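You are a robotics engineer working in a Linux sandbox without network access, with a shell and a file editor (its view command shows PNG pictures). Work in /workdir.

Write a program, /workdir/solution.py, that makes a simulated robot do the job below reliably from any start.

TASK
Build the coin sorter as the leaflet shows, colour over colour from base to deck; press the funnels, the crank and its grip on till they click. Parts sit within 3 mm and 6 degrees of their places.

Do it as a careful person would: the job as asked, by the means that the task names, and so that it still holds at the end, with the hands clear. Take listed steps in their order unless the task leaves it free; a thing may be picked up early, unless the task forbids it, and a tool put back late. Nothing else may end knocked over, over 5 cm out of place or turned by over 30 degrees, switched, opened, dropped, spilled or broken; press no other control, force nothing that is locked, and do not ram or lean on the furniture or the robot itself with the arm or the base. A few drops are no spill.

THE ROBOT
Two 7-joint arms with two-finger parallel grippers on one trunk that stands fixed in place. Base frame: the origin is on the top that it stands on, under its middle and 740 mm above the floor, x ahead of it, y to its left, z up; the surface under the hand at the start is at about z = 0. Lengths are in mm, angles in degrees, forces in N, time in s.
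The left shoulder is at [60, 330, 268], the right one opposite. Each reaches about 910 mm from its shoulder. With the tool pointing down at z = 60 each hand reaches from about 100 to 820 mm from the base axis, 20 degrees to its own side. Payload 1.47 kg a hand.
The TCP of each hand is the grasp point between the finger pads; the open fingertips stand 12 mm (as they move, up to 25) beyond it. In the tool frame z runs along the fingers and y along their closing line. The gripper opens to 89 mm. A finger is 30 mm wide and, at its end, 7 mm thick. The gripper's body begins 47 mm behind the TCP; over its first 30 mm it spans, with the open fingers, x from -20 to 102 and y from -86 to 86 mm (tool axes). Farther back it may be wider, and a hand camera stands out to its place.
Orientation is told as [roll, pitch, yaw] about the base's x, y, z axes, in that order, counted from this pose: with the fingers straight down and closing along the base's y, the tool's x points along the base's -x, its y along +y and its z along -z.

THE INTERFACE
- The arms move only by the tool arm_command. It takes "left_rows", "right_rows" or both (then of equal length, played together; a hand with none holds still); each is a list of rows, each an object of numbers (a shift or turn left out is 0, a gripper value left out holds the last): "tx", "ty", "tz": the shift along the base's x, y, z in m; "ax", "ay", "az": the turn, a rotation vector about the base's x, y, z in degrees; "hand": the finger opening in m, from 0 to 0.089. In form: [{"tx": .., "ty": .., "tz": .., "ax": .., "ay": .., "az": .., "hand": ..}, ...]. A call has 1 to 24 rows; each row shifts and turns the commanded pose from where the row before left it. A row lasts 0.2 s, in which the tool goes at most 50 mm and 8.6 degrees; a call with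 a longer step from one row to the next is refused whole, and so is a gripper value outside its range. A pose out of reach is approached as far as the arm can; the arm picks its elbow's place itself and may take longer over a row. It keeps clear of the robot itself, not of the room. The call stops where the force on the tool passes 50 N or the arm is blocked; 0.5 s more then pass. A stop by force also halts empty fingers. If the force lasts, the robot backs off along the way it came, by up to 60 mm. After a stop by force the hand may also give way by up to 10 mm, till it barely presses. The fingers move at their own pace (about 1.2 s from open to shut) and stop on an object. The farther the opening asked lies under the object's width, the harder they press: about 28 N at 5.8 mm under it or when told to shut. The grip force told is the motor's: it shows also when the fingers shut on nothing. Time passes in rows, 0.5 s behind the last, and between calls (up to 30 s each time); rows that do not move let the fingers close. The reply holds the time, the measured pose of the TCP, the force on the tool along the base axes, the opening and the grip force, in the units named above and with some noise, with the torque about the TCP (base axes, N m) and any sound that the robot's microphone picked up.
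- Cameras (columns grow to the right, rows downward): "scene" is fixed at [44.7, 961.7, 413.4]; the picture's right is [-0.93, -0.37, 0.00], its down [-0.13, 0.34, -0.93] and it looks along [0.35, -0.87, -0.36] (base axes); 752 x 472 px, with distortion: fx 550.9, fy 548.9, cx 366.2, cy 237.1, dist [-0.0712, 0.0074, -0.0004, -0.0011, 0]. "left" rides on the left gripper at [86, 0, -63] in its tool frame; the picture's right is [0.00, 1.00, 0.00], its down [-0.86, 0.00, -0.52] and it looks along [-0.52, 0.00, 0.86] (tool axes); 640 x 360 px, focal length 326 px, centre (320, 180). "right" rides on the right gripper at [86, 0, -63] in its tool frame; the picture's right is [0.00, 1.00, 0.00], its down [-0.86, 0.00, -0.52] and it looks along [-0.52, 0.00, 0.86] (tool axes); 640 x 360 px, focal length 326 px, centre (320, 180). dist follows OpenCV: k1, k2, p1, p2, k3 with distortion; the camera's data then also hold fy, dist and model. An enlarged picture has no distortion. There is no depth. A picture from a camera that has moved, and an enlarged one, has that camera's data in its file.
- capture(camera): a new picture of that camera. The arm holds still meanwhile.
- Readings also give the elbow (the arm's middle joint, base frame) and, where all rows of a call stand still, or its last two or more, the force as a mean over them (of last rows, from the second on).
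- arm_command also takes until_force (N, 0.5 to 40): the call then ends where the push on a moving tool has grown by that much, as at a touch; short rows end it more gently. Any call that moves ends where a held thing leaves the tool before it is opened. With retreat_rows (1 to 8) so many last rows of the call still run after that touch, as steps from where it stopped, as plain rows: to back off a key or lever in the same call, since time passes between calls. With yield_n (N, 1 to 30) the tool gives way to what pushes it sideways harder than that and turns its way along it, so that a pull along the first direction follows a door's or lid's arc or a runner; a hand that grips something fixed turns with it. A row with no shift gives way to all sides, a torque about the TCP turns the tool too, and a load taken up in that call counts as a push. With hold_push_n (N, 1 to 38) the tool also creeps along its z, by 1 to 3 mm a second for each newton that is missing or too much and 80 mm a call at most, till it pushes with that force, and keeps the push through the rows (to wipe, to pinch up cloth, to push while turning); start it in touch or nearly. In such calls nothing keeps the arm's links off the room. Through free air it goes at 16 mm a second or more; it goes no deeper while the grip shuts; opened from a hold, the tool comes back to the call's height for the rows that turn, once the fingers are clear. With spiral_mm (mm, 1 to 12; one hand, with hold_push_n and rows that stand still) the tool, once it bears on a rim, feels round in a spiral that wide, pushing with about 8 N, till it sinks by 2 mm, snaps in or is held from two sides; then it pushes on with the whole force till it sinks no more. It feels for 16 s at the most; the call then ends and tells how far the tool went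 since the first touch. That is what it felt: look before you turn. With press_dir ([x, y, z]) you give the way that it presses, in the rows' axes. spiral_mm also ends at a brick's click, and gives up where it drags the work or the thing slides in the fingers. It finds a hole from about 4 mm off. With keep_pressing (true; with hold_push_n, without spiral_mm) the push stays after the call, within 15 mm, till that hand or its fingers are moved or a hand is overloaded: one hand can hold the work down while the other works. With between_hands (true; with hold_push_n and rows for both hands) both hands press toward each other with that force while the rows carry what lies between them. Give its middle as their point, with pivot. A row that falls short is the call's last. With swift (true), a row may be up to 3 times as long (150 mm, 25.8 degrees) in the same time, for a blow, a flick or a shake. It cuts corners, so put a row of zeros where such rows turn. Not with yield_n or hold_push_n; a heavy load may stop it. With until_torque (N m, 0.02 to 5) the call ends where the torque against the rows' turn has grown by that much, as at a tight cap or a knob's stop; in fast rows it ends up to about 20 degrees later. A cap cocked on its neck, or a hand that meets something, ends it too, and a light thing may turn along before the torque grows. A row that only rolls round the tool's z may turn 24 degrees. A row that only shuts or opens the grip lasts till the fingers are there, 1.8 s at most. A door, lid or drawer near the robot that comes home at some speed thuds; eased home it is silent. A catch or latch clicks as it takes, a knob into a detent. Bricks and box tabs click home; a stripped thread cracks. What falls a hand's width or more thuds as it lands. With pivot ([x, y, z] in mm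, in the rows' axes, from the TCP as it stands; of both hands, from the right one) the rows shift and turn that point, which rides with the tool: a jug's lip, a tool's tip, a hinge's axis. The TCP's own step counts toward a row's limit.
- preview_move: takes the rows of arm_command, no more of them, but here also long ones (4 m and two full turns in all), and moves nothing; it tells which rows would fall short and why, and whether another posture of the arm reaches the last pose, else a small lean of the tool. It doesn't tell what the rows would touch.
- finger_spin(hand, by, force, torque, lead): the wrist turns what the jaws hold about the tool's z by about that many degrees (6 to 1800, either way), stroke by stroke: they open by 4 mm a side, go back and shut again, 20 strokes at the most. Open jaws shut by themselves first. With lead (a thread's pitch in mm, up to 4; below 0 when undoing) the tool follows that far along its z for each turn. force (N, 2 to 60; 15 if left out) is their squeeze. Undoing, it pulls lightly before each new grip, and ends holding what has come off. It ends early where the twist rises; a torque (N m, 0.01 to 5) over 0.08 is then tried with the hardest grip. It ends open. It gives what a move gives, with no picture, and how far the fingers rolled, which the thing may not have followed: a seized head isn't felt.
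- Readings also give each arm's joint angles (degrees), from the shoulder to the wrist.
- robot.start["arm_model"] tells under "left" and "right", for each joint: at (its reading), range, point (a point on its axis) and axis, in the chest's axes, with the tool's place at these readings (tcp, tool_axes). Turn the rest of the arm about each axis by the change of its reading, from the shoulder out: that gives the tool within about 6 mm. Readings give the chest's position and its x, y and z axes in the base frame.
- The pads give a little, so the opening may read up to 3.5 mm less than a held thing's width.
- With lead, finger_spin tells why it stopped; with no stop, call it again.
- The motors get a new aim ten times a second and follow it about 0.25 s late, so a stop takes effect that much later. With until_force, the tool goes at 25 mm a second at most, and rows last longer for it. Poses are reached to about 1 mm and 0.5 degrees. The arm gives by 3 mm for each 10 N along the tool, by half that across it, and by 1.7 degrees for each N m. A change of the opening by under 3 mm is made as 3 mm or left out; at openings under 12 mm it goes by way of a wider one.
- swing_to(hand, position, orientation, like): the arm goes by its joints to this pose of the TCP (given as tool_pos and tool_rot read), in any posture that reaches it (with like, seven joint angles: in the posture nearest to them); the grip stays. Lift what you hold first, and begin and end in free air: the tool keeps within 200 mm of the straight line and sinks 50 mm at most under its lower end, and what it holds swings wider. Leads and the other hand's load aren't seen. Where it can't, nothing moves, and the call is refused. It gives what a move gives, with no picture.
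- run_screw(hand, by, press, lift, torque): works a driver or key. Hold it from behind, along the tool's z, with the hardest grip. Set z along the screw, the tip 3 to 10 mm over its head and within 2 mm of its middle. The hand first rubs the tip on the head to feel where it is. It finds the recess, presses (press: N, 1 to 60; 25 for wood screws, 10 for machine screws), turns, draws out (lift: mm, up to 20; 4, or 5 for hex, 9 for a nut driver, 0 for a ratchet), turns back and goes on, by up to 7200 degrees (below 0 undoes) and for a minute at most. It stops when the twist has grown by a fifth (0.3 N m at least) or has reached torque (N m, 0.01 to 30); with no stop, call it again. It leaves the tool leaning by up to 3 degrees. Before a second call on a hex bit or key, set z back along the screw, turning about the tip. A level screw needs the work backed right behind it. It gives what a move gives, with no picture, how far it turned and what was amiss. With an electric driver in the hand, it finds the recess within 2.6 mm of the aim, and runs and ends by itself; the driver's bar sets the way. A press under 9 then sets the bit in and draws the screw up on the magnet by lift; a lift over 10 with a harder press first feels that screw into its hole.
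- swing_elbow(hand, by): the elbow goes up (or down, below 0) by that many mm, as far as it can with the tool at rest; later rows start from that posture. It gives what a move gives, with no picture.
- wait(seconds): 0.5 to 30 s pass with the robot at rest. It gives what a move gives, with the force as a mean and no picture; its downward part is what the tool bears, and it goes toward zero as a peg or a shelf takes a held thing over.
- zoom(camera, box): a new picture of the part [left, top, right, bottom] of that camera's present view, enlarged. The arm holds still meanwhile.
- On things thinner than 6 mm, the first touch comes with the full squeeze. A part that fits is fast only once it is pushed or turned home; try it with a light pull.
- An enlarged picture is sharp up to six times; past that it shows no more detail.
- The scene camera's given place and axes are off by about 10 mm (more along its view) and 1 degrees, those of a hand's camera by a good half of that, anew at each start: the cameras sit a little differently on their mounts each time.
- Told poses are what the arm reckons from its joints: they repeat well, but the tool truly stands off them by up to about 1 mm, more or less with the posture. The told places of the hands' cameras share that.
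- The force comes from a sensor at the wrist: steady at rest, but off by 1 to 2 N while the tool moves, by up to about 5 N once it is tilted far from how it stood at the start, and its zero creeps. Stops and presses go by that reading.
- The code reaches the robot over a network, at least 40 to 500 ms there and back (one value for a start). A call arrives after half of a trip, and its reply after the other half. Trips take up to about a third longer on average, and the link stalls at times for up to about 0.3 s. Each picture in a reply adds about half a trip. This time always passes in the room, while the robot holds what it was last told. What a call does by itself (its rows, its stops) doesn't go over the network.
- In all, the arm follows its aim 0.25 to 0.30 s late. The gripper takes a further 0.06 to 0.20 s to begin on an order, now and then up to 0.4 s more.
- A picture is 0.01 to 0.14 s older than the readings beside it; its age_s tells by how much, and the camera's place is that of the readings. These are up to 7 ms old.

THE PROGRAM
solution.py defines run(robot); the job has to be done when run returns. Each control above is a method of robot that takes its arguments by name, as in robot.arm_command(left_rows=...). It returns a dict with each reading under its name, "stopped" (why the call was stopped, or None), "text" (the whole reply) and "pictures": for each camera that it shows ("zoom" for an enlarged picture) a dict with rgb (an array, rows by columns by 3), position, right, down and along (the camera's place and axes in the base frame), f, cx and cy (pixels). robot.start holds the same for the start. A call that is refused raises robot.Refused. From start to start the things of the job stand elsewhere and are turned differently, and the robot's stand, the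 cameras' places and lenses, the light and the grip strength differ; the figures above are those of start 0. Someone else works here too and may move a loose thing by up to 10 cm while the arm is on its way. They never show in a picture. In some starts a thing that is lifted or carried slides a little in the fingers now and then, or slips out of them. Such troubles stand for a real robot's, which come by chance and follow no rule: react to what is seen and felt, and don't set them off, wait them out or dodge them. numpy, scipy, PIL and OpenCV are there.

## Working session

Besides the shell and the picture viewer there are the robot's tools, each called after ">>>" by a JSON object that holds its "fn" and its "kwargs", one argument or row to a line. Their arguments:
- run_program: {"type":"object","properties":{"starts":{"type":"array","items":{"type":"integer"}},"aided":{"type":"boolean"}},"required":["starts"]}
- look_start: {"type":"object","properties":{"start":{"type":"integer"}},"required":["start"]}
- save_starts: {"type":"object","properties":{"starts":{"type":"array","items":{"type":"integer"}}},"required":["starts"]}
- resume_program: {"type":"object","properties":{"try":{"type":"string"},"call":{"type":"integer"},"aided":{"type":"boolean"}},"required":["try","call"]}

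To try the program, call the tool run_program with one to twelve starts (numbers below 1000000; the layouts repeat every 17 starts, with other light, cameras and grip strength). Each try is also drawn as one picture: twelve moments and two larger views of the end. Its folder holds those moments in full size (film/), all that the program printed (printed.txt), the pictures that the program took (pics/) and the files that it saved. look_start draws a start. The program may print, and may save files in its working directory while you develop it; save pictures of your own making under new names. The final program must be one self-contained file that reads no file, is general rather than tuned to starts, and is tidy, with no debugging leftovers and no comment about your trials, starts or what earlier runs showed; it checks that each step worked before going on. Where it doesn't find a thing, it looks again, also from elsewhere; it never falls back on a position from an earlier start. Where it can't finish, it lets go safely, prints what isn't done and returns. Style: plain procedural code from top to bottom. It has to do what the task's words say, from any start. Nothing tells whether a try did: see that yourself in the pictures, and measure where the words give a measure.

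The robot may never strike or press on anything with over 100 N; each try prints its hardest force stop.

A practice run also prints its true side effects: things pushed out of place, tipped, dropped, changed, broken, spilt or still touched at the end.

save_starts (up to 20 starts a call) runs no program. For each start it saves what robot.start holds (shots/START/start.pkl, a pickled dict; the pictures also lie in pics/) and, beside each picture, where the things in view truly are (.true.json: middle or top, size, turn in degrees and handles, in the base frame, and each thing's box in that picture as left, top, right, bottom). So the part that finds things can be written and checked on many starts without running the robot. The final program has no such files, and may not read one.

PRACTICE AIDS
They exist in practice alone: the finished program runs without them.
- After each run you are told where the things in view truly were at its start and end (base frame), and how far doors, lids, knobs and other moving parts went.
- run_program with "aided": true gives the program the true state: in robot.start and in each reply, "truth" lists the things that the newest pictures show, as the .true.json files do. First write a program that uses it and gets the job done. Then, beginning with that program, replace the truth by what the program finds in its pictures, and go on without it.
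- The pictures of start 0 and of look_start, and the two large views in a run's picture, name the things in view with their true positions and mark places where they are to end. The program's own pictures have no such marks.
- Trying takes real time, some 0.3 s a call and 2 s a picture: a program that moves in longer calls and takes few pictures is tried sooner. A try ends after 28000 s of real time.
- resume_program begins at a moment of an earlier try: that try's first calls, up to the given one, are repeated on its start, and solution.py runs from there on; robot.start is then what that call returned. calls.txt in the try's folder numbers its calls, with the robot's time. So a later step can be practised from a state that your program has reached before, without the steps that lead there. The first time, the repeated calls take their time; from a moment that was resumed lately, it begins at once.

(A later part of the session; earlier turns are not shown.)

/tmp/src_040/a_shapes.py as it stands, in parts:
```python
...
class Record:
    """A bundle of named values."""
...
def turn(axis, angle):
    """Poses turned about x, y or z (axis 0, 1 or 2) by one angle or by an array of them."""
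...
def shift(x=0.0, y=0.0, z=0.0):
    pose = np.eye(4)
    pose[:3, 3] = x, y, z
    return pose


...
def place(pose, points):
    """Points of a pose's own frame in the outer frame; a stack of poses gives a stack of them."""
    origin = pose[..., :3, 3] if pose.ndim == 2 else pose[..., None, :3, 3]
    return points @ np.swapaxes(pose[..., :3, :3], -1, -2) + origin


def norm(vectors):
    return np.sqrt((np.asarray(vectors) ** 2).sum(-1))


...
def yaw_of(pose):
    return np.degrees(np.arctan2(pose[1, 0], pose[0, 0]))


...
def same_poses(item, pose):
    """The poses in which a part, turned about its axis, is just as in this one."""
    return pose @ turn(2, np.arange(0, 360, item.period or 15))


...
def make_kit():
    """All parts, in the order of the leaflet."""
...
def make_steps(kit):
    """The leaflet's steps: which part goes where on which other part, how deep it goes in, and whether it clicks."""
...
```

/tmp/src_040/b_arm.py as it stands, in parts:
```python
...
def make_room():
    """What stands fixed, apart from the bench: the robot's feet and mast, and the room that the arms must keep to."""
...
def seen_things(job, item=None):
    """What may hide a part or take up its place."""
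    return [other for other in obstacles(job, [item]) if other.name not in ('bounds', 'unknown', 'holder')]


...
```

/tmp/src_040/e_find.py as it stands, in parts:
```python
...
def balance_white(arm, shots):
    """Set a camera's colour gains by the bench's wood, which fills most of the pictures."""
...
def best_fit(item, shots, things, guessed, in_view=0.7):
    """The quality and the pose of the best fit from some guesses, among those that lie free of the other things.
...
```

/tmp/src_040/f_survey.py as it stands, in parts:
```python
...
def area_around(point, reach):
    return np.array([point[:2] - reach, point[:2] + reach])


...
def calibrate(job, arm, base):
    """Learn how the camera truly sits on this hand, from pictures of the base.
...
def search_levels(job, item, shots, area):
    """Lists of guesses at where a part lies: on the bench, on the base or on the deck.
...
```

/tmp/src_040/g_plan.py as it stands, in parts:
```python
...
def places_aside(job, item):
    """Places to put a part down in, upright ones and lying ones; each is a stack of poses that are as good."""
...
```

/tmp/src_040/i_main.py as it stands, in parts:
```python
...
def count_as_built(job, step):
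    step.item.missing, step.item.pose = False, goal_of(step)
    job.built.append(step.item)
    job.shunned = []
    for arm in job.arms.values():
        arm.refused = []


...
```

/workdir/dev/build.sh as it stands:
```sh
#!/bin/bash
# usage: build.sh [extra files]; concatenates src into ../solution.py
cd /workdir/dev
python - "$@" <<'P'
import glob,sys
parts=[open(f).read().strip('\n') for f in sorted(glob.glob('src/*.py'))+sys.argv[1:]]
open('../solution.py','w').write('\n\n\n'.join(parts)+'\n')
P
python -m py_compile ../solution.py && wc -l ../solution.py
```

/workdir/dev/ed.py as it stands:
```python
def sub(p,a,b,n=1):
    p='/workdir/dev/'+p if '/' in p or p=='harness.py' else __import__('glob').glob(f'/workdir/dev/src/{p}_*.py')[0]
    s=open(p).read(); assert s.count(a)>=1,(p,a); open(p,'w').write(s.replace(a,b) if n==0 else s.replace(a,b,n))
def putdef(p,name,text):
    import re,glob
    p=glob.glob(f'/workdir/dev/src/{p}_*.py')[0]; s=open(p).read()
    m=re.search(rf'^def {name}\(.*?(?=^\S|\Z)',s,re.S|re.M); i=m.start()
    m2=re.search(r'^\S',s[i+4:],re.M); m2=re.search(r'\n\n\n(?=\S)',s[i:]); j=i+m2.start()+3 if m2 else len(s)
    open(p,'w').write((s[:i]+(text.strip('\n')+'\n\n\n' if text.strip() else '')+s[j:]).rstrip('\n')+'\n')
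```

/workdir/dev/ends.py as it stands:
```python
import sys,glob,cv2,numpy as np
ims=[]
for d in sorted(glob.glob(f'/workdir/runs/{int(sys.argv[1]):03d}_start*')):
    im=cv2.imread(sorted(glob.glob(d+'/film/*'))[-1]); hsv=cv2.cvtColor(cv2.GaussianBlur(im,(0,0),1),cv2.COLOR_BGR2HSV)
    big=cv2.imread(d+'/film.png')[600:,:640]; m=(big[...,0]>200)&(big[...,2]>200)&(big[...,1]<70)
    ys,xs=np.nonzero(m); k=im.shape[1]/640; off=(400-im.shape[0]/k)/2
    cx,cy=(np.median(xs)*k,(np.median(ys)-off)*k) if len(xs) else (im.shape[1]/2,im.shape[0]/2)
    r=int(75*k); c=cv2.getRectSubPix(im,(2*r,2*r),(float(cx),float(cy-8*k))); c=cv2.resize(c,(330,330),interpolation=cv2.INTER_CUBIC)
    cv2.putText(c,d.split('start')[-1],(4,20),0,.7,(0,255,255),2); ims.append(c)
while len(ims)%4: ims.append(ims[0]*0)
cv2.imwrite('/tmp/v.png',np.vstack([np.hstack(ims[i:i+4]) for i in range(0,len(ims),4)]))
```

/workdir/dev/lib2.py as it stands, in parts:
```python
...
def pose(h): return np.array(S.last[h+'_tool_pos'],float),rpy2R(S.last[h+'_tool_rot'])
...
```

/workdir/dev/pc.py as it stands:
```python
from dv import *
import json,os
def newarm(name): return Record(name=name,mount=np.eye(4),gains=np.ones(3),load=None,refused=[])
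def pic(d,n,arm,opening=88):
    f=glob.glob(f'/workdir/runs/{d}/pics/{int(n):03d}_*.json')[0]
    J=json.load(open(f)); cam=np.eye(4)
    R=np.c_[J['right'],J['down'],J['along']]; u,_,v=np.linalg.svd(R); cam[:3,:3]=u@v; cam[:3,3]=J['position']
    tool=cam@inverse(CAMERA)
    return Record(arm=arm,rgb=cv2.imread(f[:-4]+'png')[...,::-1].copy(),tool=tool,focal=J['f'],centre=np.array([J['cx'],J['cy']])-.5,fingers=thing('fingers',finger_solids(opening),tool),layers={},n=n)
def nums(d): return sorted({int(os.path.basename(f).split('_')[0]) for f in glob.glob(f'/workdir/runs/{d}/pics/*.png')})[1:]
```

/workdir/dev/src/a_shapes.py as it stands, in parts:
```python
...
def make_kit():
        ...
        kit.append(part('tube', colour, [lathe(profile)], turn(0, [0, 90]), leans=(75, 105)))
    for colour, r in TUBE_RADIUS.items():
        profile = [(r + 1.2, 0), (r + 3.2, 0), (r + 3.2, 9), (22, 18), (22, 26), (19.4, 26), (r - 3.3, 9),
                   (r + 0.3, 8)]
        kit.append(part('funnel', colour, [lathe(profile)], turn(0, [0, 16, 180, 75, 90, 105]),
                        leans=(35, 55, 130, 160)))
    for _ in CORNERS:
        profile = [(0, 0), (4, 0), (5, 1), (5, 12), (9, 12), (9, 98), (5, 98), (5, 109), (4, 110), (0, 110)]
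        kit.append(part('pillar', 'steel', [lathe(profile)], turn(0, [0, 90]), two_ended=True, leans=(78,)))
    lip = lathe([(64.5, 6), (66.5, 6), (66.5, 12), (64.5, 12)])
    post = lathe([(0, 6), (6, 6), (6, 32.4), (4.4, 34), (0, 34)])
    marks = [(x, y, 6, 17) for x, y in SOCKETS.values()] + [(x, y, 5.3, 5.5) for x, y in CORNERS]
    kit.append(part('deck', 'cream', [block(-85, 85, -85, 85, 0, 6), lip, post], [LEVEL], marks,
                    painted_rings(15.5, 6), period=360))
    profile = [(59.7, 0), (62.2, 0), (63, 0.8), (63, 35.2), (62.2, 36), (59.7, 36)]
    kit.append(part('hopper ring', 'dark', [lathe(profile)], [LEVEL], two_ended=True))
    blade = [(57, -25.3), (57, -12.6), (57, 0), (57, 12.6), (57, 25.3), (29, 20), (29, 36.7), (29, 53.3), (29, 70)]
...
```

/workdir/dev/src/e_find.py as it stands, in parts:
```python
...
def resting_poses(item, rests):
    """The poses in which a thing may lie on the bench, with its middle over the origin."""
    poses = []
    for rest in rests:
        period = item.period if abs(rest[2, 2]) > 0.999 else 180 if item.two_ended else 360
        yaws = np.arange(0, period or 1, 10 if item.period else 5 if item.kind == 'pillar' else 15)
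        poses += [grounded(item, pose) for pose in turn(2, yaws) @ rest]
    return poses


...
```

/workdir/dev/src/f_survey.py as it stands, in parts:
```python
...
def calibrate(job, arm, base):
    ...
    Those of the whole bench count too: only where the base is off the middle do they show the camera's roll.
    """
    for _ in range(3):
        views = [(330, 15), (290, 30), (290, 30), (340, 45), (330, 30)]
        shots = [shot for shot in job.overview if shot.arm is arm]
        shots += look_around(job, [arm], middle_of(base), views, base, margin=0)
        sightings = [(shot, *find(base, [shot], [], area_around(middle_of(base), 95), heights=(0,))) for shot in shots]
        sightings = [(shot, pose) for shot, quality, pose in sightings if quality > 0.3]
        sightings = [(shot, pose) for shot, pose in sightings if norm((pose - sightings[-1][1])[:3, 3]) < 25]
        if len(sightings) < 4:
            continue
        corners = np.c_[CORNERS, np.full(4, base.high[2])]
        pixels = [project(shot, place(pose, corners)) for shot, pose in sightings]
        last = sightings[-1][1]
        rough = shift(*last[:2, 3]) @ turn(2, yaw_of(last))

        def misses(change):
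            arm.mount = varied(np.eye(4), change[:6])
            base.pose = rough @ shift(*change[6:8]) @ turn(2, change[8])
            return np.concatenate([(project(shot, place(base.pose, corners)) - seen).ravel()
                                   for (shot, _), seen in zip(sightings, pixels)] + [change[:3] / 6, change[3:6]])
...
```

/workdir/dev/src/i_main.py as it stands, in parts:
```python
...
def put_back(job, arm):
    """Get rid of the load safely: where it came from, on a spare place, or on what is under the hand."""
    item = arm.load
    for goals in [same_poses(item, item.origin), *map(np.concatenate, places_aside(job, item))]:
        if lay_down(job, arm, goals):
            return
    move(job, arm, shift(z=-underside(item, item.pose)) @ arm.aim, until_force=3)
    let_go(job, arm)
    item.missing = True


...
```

```bash
cd /workdir/dev; python - <<'E'
from ed import *
sub('f', '''        sightings = [(shot, pose) for shot, pose in sightings if norm((pose - sightings[-1][1])[:3, 3]) < 25]
        if len(sightings) < 4:
            continue
''', '''        sightings = [(shot, pose) for shot, pose in sightings
                     if sum(norm((pose - other)[:3, 3]) < 45 for _, other in sightings) > len(sightings) / 2]
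        if len(sightings) < 4:
            continue
''')
sub('a', "two_ended=True, leans=(78,)))", "two_ended=True, leans=(22, 78)))")
sub('e', '''        period = item.period if abs(rest[2, 2]) > 0.999 else 180 if item.two_ended else 360
        yaws = np.arange(0, period or 1, 10 if item.period else 5 if item.kind == 'pillar' else 15)
''', '''        rise = abs(rest[2, 2])
        period = item.period if rise > 0.999 else 180 if item.two_ended and rise < 0.01 else 360
        yaws = np.arange(0, period or 1, 10 if item.period else 5 if item.kind == 'pillar' and rise < 0.5 else 15)
''')
E
cat >> pc.py <<'E'
def calib(d,base_pose,N=None):
    N=N or nums(d); R,L=newarm('right'),newarm('left'); kit=make_kit(); base=kit[0]; base.pose=base_pose; base.missing=False
    over=[pic(d,n,R) for n in N[:4]]+[pic(d,n,L) for n in N[4:8]]
    balance_white(R,over[:4]); balance_white(L,over[4:])
    job=Record(room=make_room(),kit=kit,built=kit[:1],steps=make_steps(kit),arms={'right':R,'left':L},shunned=[],overview=over)
    G=globals(); import dv
    for arm,ns in ((L,N[8:13]),(R,N[13:18])):
        calibrate.__globals__['look_around']=lambda *a,**k:[pic(d,n,arm) for n in ns]
        calibrate(job,arm,base); print(d,arm.name,'mount',arm.mount[:3,3],Rotation.from_matrix(arm.mount[:3,:3]).as_rotvec(degrees=True),'base',base.pose[:3,3],round(yaw_of(base.pose),1))
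    return job
E
cat > t73.py <<'E'
from pc import *
d='040_start493'; job=calib(d,shift(345,90,0)@turn(2,-90)); R=job.arms['right']; L=job.arms['left']
pickle.dump({n:(a.mount,a.gains) for n,a in job.arms.items()},open('cal493.pkl','wb'))
for s in job.steps[:9]: count_as_built(job,s)
P=[i for i in job.kit if i.kind=='pillar']; item=P[1]
for p,y in ((P[2],-218),(P[3],-284)): p.pose,p.missing=shift(407,y,9),False
for ns in ((729,733),(736,740),(744,748),(751,756),(760,764,771,775)):
    shots=[pic(d,n,R) for n in ns]; t=time.time()
    area=area_around(np.array([407,-152.,0]),180 if ns[0] in(729,760) else 30)
    things=seen_things(job,item); levels=search_levels(job,item,shots,area)[:2]
    for g in levels:
        q,p=best_fit(item,shots,things,g); print(ns,round(q,2),None if p is None else (place(p,item.middle),p[:3,2]),round(time.time()-t),flush=True)
E
(OMP_NUM_THREADS=1 python t73.py > /tmp/t73.txt 2>&1 &) ; OMP_NUM_THREADS=1 python -c "
from pc import *
calib('040_start488',shift(360,140,0)@turn(2,-93))"
cd ../runs/040_start494; python - <<'E'
import cv2,numpy as np,glob,os
F=sorted(glob.glob('pics/*.png'),key=lambda f:int(os.path.basename(f).split('_')[0]))[-35:]
ims=[]
for f in F:
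    im=cv2.resize(cv2.imread(f),(320,180),interpolation=cv2.INTER_AREA); cv2.putText(im,os.path.basename(f)[:-4],(4,14),0,.45,(0,255,255),1); ims.append(im)
while len(ims)%5: ims.append(ims[0]*0)
cv2.imwrite('/tmp/v.png',np.vstack([np.hstack(ims[i:i+5]) for i in range(0,len(ims),5)]))
E
cat /tmp/t73.txt
```

```text
040_start488 left mount [ 4.98 -1.29 -6.17] [0.36 0.36 0.13] base [358.26 124.58  -0.  ] -93.2
040_start488 right mount [  7.74  -1.03 -10.05] [ 0.36  1.13 -0.16] base [357.16 126.89   0.  ] -93.0
```

View /tmp/v.png

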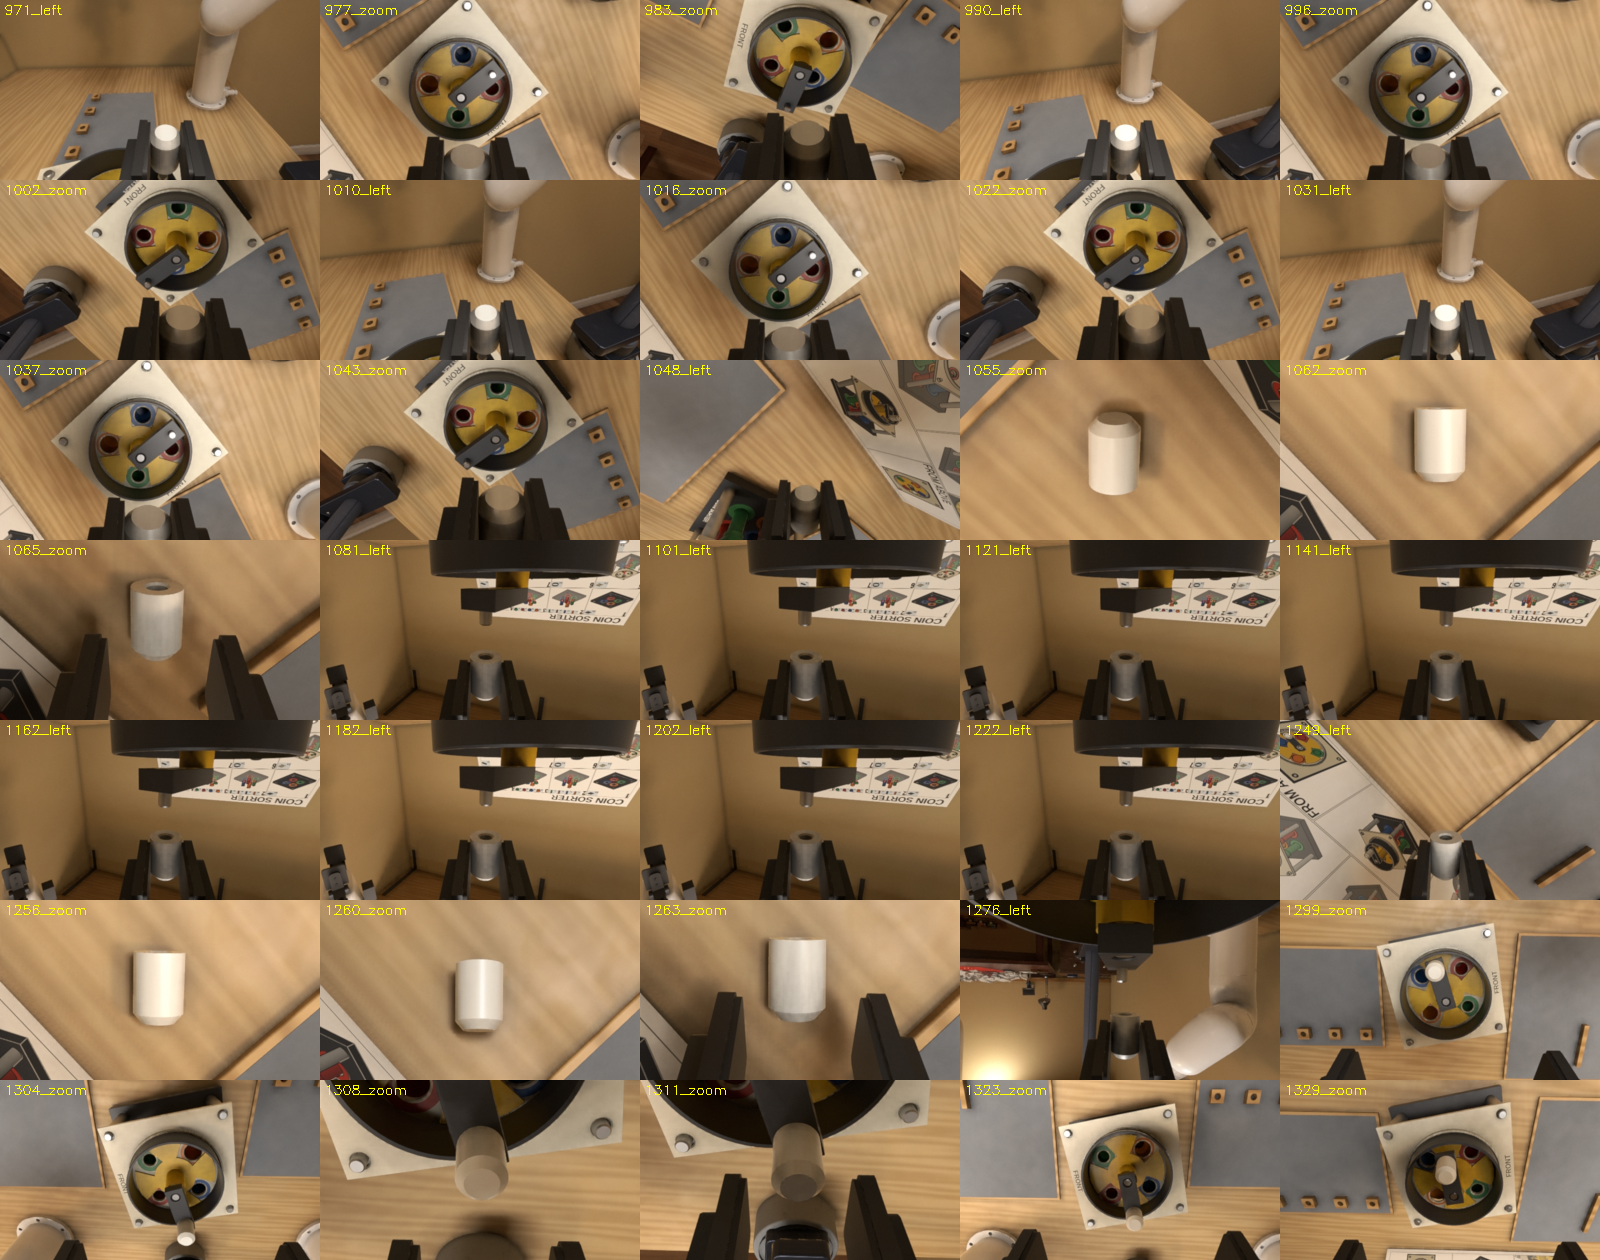

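```bash
cd /workdir/dev; python - <<'E'
from ed import *
sub('i', '''    """Get rid of the load safely: where it came from, on a spare place, or on what is under the hand."""
    item = arm.load
    for goals in [same_poses(item, item.origin), *map(np.concatenate, places_aside(job, item))]:
''', '''    """Get rid of the load safely: where it came from, on a spare place, or on what is under the hand.

    A part that did not stand upright goes to a spare place first, where there is room for better grasps.
    """
    item = arm.load
    origin, spare = [same_poses(item, item.origin)], list(map(np.concatenate, places_aside(job, item)))
    for goals in origin + spare if item.origin[2, 2] > 0.99 else spare + origin:
''')
E
sleep 45; cat /tmp/t73.txt; cd ../runs/040_start493; python - <<'E'
import cv2,numpy as np,glob,os
F=[glob.glob(f'pics/{n}_*.png')[0] for n in (717,729,733,736,740,744,748,751,756)]
ims=[]
for f in F:
    im=cv2.resize(cv2.imread(f),(480,270),interpolation=cv2.INTER_AREA); cv2.putText(im,os.path.basename(f)[:-4],(4,14),0,.45,(0,255,255),1); ims.append(im)
cv2.imwrite('/tmp/v.png',np.vstack([np.hstack(ims[i:i+3]) for i in range(0,len(ims),3)]))
E
grep -n "capture\|zoom" calls.txt | sed -n '84,96p'
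```

```text
040_start493 left mount [-1.14  1.72  0.19] [-0.18 -0.12  0.2 ] base [342.99  90.72  -0.  ] -90.0
040_start493 right mount [ 3.54  3.46 15.16] [ 0.01 -0.23  0.33] base [344.78  90.27   0.  ] -89.8
(729, 733) 0.48 (array([563.8 , -50.53,  56.03]), array([0.04, 0.01, 1.  ])) 17
(729, 733) 0.65 (array([253.66,  26.77,  64.94]), array([ 0.33, -0.17,  0.93])) 20
(736, 740) 0.23 (array([ 410.67, -152.19,   68.55]), array([-0.  ,  0.03,  1.  ])) 1
(736, 740) 0.61 (array([ 425.74, -159.04,   65.55]), array([ 0.35, -0.12,  0.93])) 1
(744, 748) 0.29 (array([ 436.99, -164.41,   65.57]), array([0., 0., 1.])) 1
(744, 748) 0.5 (array([ 424.95, -157.9 ,   65.45]), array([ 0.35, -0.13,  0.93])) 4
(751, 756) 0.1 (array([ 437.99, -161.95,   59.36]), array([ 0., -0.,  1.])) 1
(751, 756) 0.33 (array([ 419.39, -152.51,   51.94]), array([0.3 , 0.21, 0.93])) 2
(760, 764, 771, 775) 0.35 (array([ 553.2 , -106.88,   59.01]), array([-0.,  0.,  1.])) 29
(760, 764, 771, 775) 0.47 (array([ 424.08, -157.51,   60.31]), array([ 0.35, -0.12,  0.93])) 31
631:631 1102.4 s zoom
642:642 1122.2 s capture
654:654 1138.3 s capture
658:658 1145.2 s zoom
661:661 1149.3 s zoom
672:672 1166.1 s capture
676:676 1172.4 s capture
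679:679 1205.2 s zoom
683:683 1211.0 s zoom
686:686 1236.2 s zoom
690:690 1242.0 s zoom
693:693 1270.2 s zoom
698:698 1277.9 s zoom
```

View /tmp/v.png

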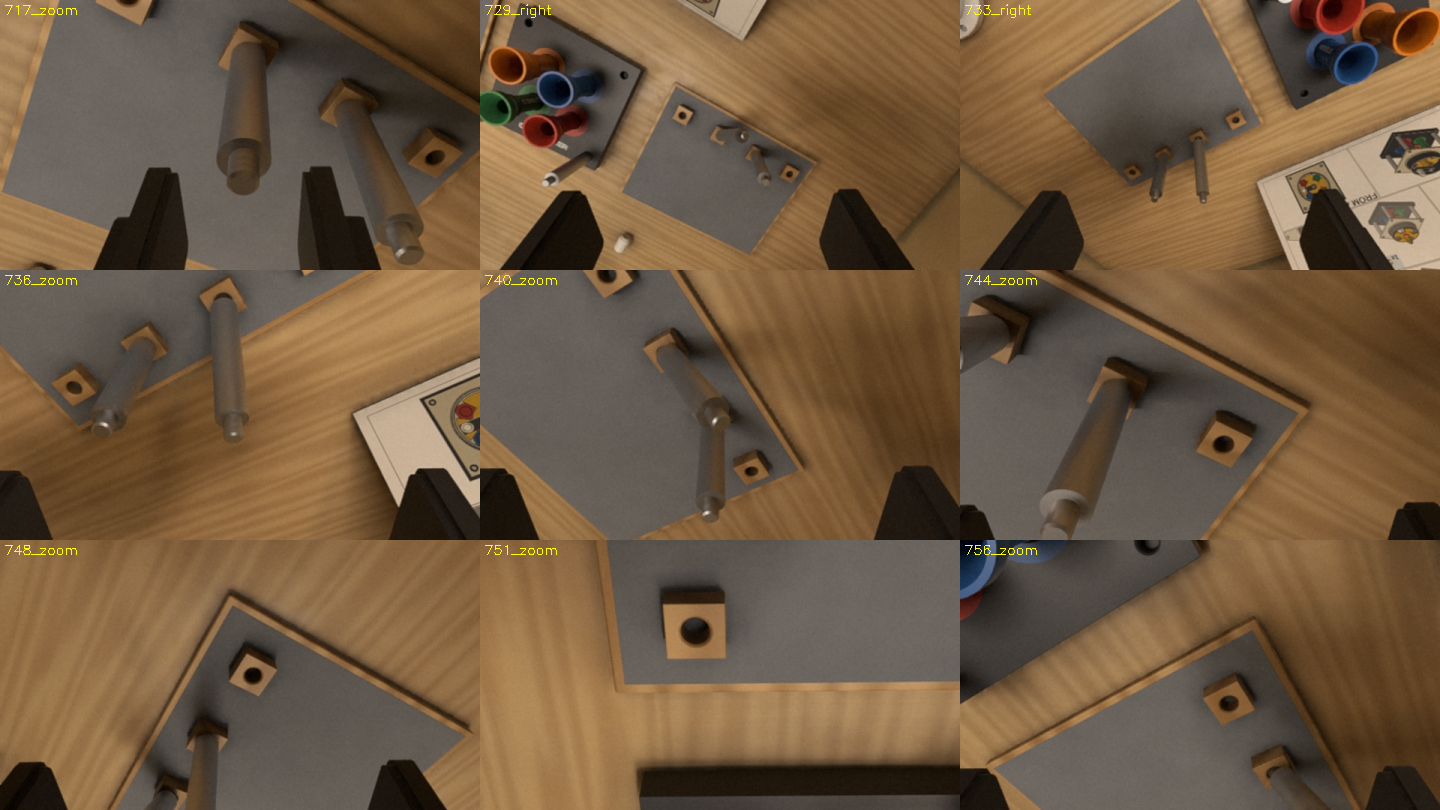

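```bash
cd /workdir/dev; ./build.sh; python chk.py; wc -l ../solution.py; diff <(cat solution_040.py) ../solution.py; ls; cat t73.py
```

```text
2322 ../solution.py
unused ['run']
dups []
long []
2322 ../solution.py
269c269
<         kit.append(part('pillar', 'steel', [lathe(profile)], turn(0, [0, 90]), two_ended=True, leans=(78,)))
---
>         kit.append(part('pillar', 'steel', [lathe(profile)], turn(0, [0, 90]), two_ended=True, leans=(22, 78)))
1073,1074c1073,1075
<         period = item.period if abs(rest[2, 2]) > 0.999 else 180 if item.two_ended else 360
<         yaws = np.arange(0, period or 1, 10 if item.period else 5 if item.kind == 'pillar' else 15)
---
>         rise = abs(rest[2, 2])
>         period = item.period if rise > 0.999 else 180 if item.two_ended and rise < 0.01 else 360
>         yaws = np.arange(0, period or 1, 10 if item.period else 5 if item.kind == 'pillar' and rise < 0.5 else 15)
1325c1326,1327
<         sightings = [(shot, pose) for shot, pose in sightings if norm((pose - sightings[-1][1])[:3, 3]) < 25]
---
>         sightings = [(shot, pose) for shot, pose in sightings
>                      if sum(norm((pose - other)[:3, 3]) < 45 for _, other in sightings) > len(sightings) / 2]
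2094c2096,2099
<     """Get rid of the load safely: where it came from, on a spare place, or on what is under the hand."""
---
>     """Get rid of the load safely: where it came from, on a spare place, or on what is under the hand.
> 
>     A part that did not stand upright goes to a spare place first, where there is room for better grasps.
>     """
2096c2101,2102
<     for goals in [same_poses(item, item.origin), *map(np.concatenate, places_aside(job, item))]:
---
>     origin, spare = [same_poses(item, item.origin)], list(map(np.concatenate, places_aside(job, item)))
>     for goals in origin + spare if item.origin[2, 2] > 0.99 else spare + origin:
build.sh
cal0.pkl
cal493.pkl
carve.py
case.json
chk.py
collect.py
crop.py
drops.py
dv.py
ed.py
ends.py
harness.py
kin.py
kin2.py
lib0.py
lib1.py
lib2.py
m1.py
m2.py
m3.py
mc.py
meas.py
mont.py
mv.py
ortho.py
ovl.py
pc.py
plot.py
probe1.py
probe2.py
rare.py
resume.py
rs.py
seeat.py
solution_038.py
solution_040.py
src
t1.py
t10.py
t11.py
t12.py
t13.py
t14.py
t15.py
t16.py
t17.py
t18.py
t19.py
t2.py
t20.py
t21.py
t22.py
t23.py
t24.py
t25.py
t26.py
t27.py
t28.py
t29.py
t3.py
t30.py
t31.py
t32.py
t33.py
t34.py
t35.py
t36.py
t37.py
t38.py
t39.py
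t4.py
t40.py
t41.py
t42.py
t43.py
t44.py
t45.py
t46.py
t47.py
t48.py
t49.py
t5.py
t50.py
t51.py
t52.py
t53.py
t54.py
t55.py
t6.py
t7.py
t70.py
t71.py
t72.py
t73.py
t8.py
t9.py
tr.py
from pc import *
d='040_start493'; job=calib(d,shift(345,90,0)@turn(2,-90)); R=job.arms['right']; L=job.arms['left']
pickle.dump({n:(a.mount,a.gains) for n,a in job.arms.items()},open('cal493.pkl','wb'))
for s in job.steps[:9]: count_as_built(job,s)
P=[i for i in job.kit if i.kind=='pillar']; item=P[1]
for p,y in ((P[2],-218),(P[3],-284)): p.pose,p.missing=shift(407,y,9),False
for ns in ((729,733),(736,740),(744,748),(751,756),(760,764,771,775)):
    shots=[pic(d,n,R) for n in ns]; t=time.time()
    area=area_around(np.array([407,-152.,0]),180 if ns[0] in(729,760) else 30)
    things=seen_things(job,item); levels=search_levels(job,item,shots,area)[:2]
    for g in levels:
        q,p=best_fit(item,shots,things,g); print(ns,round(q,2),None if p is None else (place(p,item.middle),p[:3,2]),round(time.time()-t),flush=True)
```

```bash
cd /workdir/dev; cat pc.py; grep -n "^def " src/*.py | sed 's/src\///' | awk -F: '{print $1": "$3}' | cut -c1-110 | tail -110
```

```text
from dv import *
import json,os
def newarm(name): return Record(name=name,mount=np.eye(4),gains=np.ones(3),load=None,refused=[])
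def pic(d,n,arm,opening=88):
    f=glob.glob(f'/workdir/runs/{d}/pics/{int(n):03d}_*.json')[0]
    J=json.load(open(f)); cam=np.eye(4)
    R=np.c_[J['right'],J['down'],J['along']]; u,_,v=np.linalg.svd(R); cam[:3,:3]=u@v; cam[:3,3]=J['position']
    tool=cam@inverse(CAMERA)
    return Record(arm=arm,rgb=cv2.imread(f[:-4]+'png')[...,::-1].copy(),tool=tool,focal=J['f'],centre=np.array([J['cx'],J['cy']])-.5,fingers=thing('fingers',finger_solids(opening),tool),layers={},n=n)
def nums(d): return sorted({int(os.path.basename(f).split('_')[0]) for f in glob.glob(f'/workdir/runs/{d}/pics/*.png')})[1:]
def calib(d,base_pose,N=None):
    N=N or nums(d); R,L=newarm('right'),newarm('left'); kit=make_kit(); base=kit[0]; base.pose=base_pose; base.missing=False
    over=[pic(d,n,R) for n in N[:4]]+[pic(d,n,L) for n in N[4:8]]
    balance_white(R,over[:4]); balance_white(L,over[4:])
    job=Record(room=make_room(),kit=kit,built=kit[:1],steps=make_steps(kit),arms={'right':R,'left':L},shunned=[],overview=over)
    G=globals(); import dv
    for arm,ns in ((L,N[8:13]),(R,N[13:18])):
        calibrate.__globals__['look_around']=lambda *a,**k:[pic(d,n,arm) for n in ns]
        calibrate(job,arm,base); print(d,arm.name,'mount',arm.mount[:3,3],Rotation.from_matrix(arm.mount[:3,:3]).as_rotvec(degrees=True),'base',base.pose[:3,3],round(yaw_of(base.pose),1))
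    return job
b_arm.py: def swing(job, arm, goal)
b_arm.py: def travel(job, arm, goal)
b_arm.py: def park(job, arm)
b_arm.py: def choose_rest(job, arm)
c_look.py: def photograph(job, arm, item=None, margin=12)
c_look.py: def camera_of(shot)
c_look.py: def in_plain_sight(eye, points, things)
c_look.py: def sight_is_clear(job, arm, joints, target)
c_look.py: def go_and_face(job, arms, target, reach, lean=0.0, elsewhere=(), item=None)
c_look.py: def look_around(job, arms, target, views, item=None, margin=25)
d_fit.py: def project(shot, points)
d_fit.py: def in_picture(pixels, border=3)
d_fit.py: def creases_of(item)
d_fit.py: def contours(item, eye)
d_fit.py: def unhidden(shot, points, things)
d_fit.py: def shown_contours(shot, item, pose, things=())
d_fit.py: def picture_lines(shot, pose, points, directions)
d_fit.py: def sample(layer, pixels)
d_fit.py: def tones(shot)
d_fit.py: def edges_near(shot, pixels, along, width)
d_fit.py: def share_found(pose, lines)
d_fit.py: def fit(item, pose, shots, slack, things=(), axes=np.eye(3), widths=(5, 3, 2, 1.5), mount_slack=())
e_find.py: def balance_white(arm, shots)
e_find.py: def colour_layer(shot, colour)
e_find.py: def edge_layers(shot, reach)
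e_find.py: def open_view(shot, things)
e_find.py: def pixel_numbers(shot, points, shifts)
e_find.py: def pixel_size(shot, pose)
e_find.py: def resting_poses(item, rests)
e_find.py: def search_view(item, pose, shot, things, grain)
e_find.py: def guesses(item, shots, things, area, rests, heights)
e_find.py: def best_shifts(item, pose, views, shifts)
e_find.py: def paint_match(item, pose, shots, things=())
e_find.py: def shown_part(item, pose, shots, things)
e_find.py: def end_evidence(item, pose, shots, things)
e_find.py: def other_way_round(item, pose, shots, things=())
e_find.py: def settle(item, pose, shots, things, doubt, trust=0.25)
e_find.py: def settle_lying_pillar(item, quality, pose, shots, things)
e_find.py: def best_fit(item, shots, things, guessed, in_view=0.7)
e_find.py: def find(item, shots, things, area=BENCH, rests=None, heights=(0, TRAY_TOP), in_view=0.7)
e_find.py: def find_leaflet(shots)
f_survey.py: def area_around(point, reach)
f_survey.py: def loose_parts(job)
f_survey.py: def look_over_bench(job, lean)
f_survey.py: def calibrate(job, arm, base)
f_survey.py: def heights_for(item)
f_survey.py: def note_pose(item, quality, pose)
f_survey.py: def inspect(job, item)
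f_survey.py: def check_loose_parts(job, shots)
f_survey.py: def search_levels(job, item, shots, area)
f_survey.py: def locate(job, item)
f_survey.py: def spot_parts(job)
f_survey.py: def survey(job)
g_plan.py: def grasp_of(width, low, tilt=0, frame=LEVEL, across=None, cost=0)
g_plan.py: def crank_grasps()
g_plan.py: def round_grasps(item)
g_plan.py: def grasps_of(item)
g_plan.py: def stations(item, pose, grasp, depth=12)
g_plan.py: def crowding(job, item, pose, grasp, opening, depth=12)
g_plan.py: def hidden_part(job, item, pose, tool)
g_plan.py: def best_way(job, arm, item, poses, grasp, openings, depth=None)
g_plan.py: def plan_transfer(job, item, goals, depth)
g_plan.py: def plan_step(job, step)
g_plan.py: def plan_ahead(job, step, pose)
g_plan.py: def bare_share(job, spots, radius)
g_plan.py: def spare_places(job, item)
g_plan.py: def places_aside(job, item)
g_plan.py: def plan_aside(job, step)
g_plan.py: def lies_open(job, item, pose)
g_plan.py: def stroke_gains(job, item, strokes)
g_plan.py: def shoving_poses(item, heading)
g_plan.py: def plan_shove(job, item)
h_handle.py: def follow(job, item, shot)
h_handle.py: def holds_load(job, arm)
h_handle.py: def close_on(job, item, plan)
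h_handle.py: def take(job, item, plan)
h_handle.py: def carry(job, arm, goals, depth)
h_handle.py: def measure_load(job, arm, shot)
h_handle.py: def tool_for(arm, goal)
h_handle.py: def tool_at_place(job, arm, step)
h_handle.py: def let_go(job, arm)
h_handle.py: def lay_down(job, arm, goals)
h_handle.py: def set_aside(job, step)
h_handle.py: def shove(job, item)
h_handle.py: def shift_built(job, anchor, pose)
h_handle.py: def measure_anchor(job, anchor, shots, guess=None)
h_handle.py: def measure_place(job, step, shots)
h_handle.py: def locate_anchor(job, arms, anchor)
h_handle.py: def bear(job, arm, zero, push)
h_handle.py: def push_home(job, arm, target, clicks, to_enter, to_seat)
h_handle.py: def put_in(job, arm, step)
h_handle.py: def press(job, step)
h_handle.py: def sits_right(job, step, shots)
h_handle.py: def confirm(job, step, shots=())
i_main.py: def withdraw(job, arm)
i_main.py: def put_back(job, arm)
i_main.py: def free_hand(job, arm)
i_main.py: def fell_into_place(job, step)
i_main.py: def recover(job, setback)
i_main.py: def look_over_base(job, kinds)
i_main.py: def bring(job, step)
i_main.py: def stands_at_place(step)
i_main.py: def do_step(job, step)
i_main.py: def is_ill_placed(job, step)
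i_main.py: def make_room_ahead(job)
i_main.py: def count_as_built(job, step)
i_main.py: def build(job)
i_main.py: def turn_crank(job, angle)
i_main.py: def set_crank(job)
i_main.py: def run(robot)
```

```bash
cd /workdir/dev; python ends.py 040; nproc
```

```text
2
```

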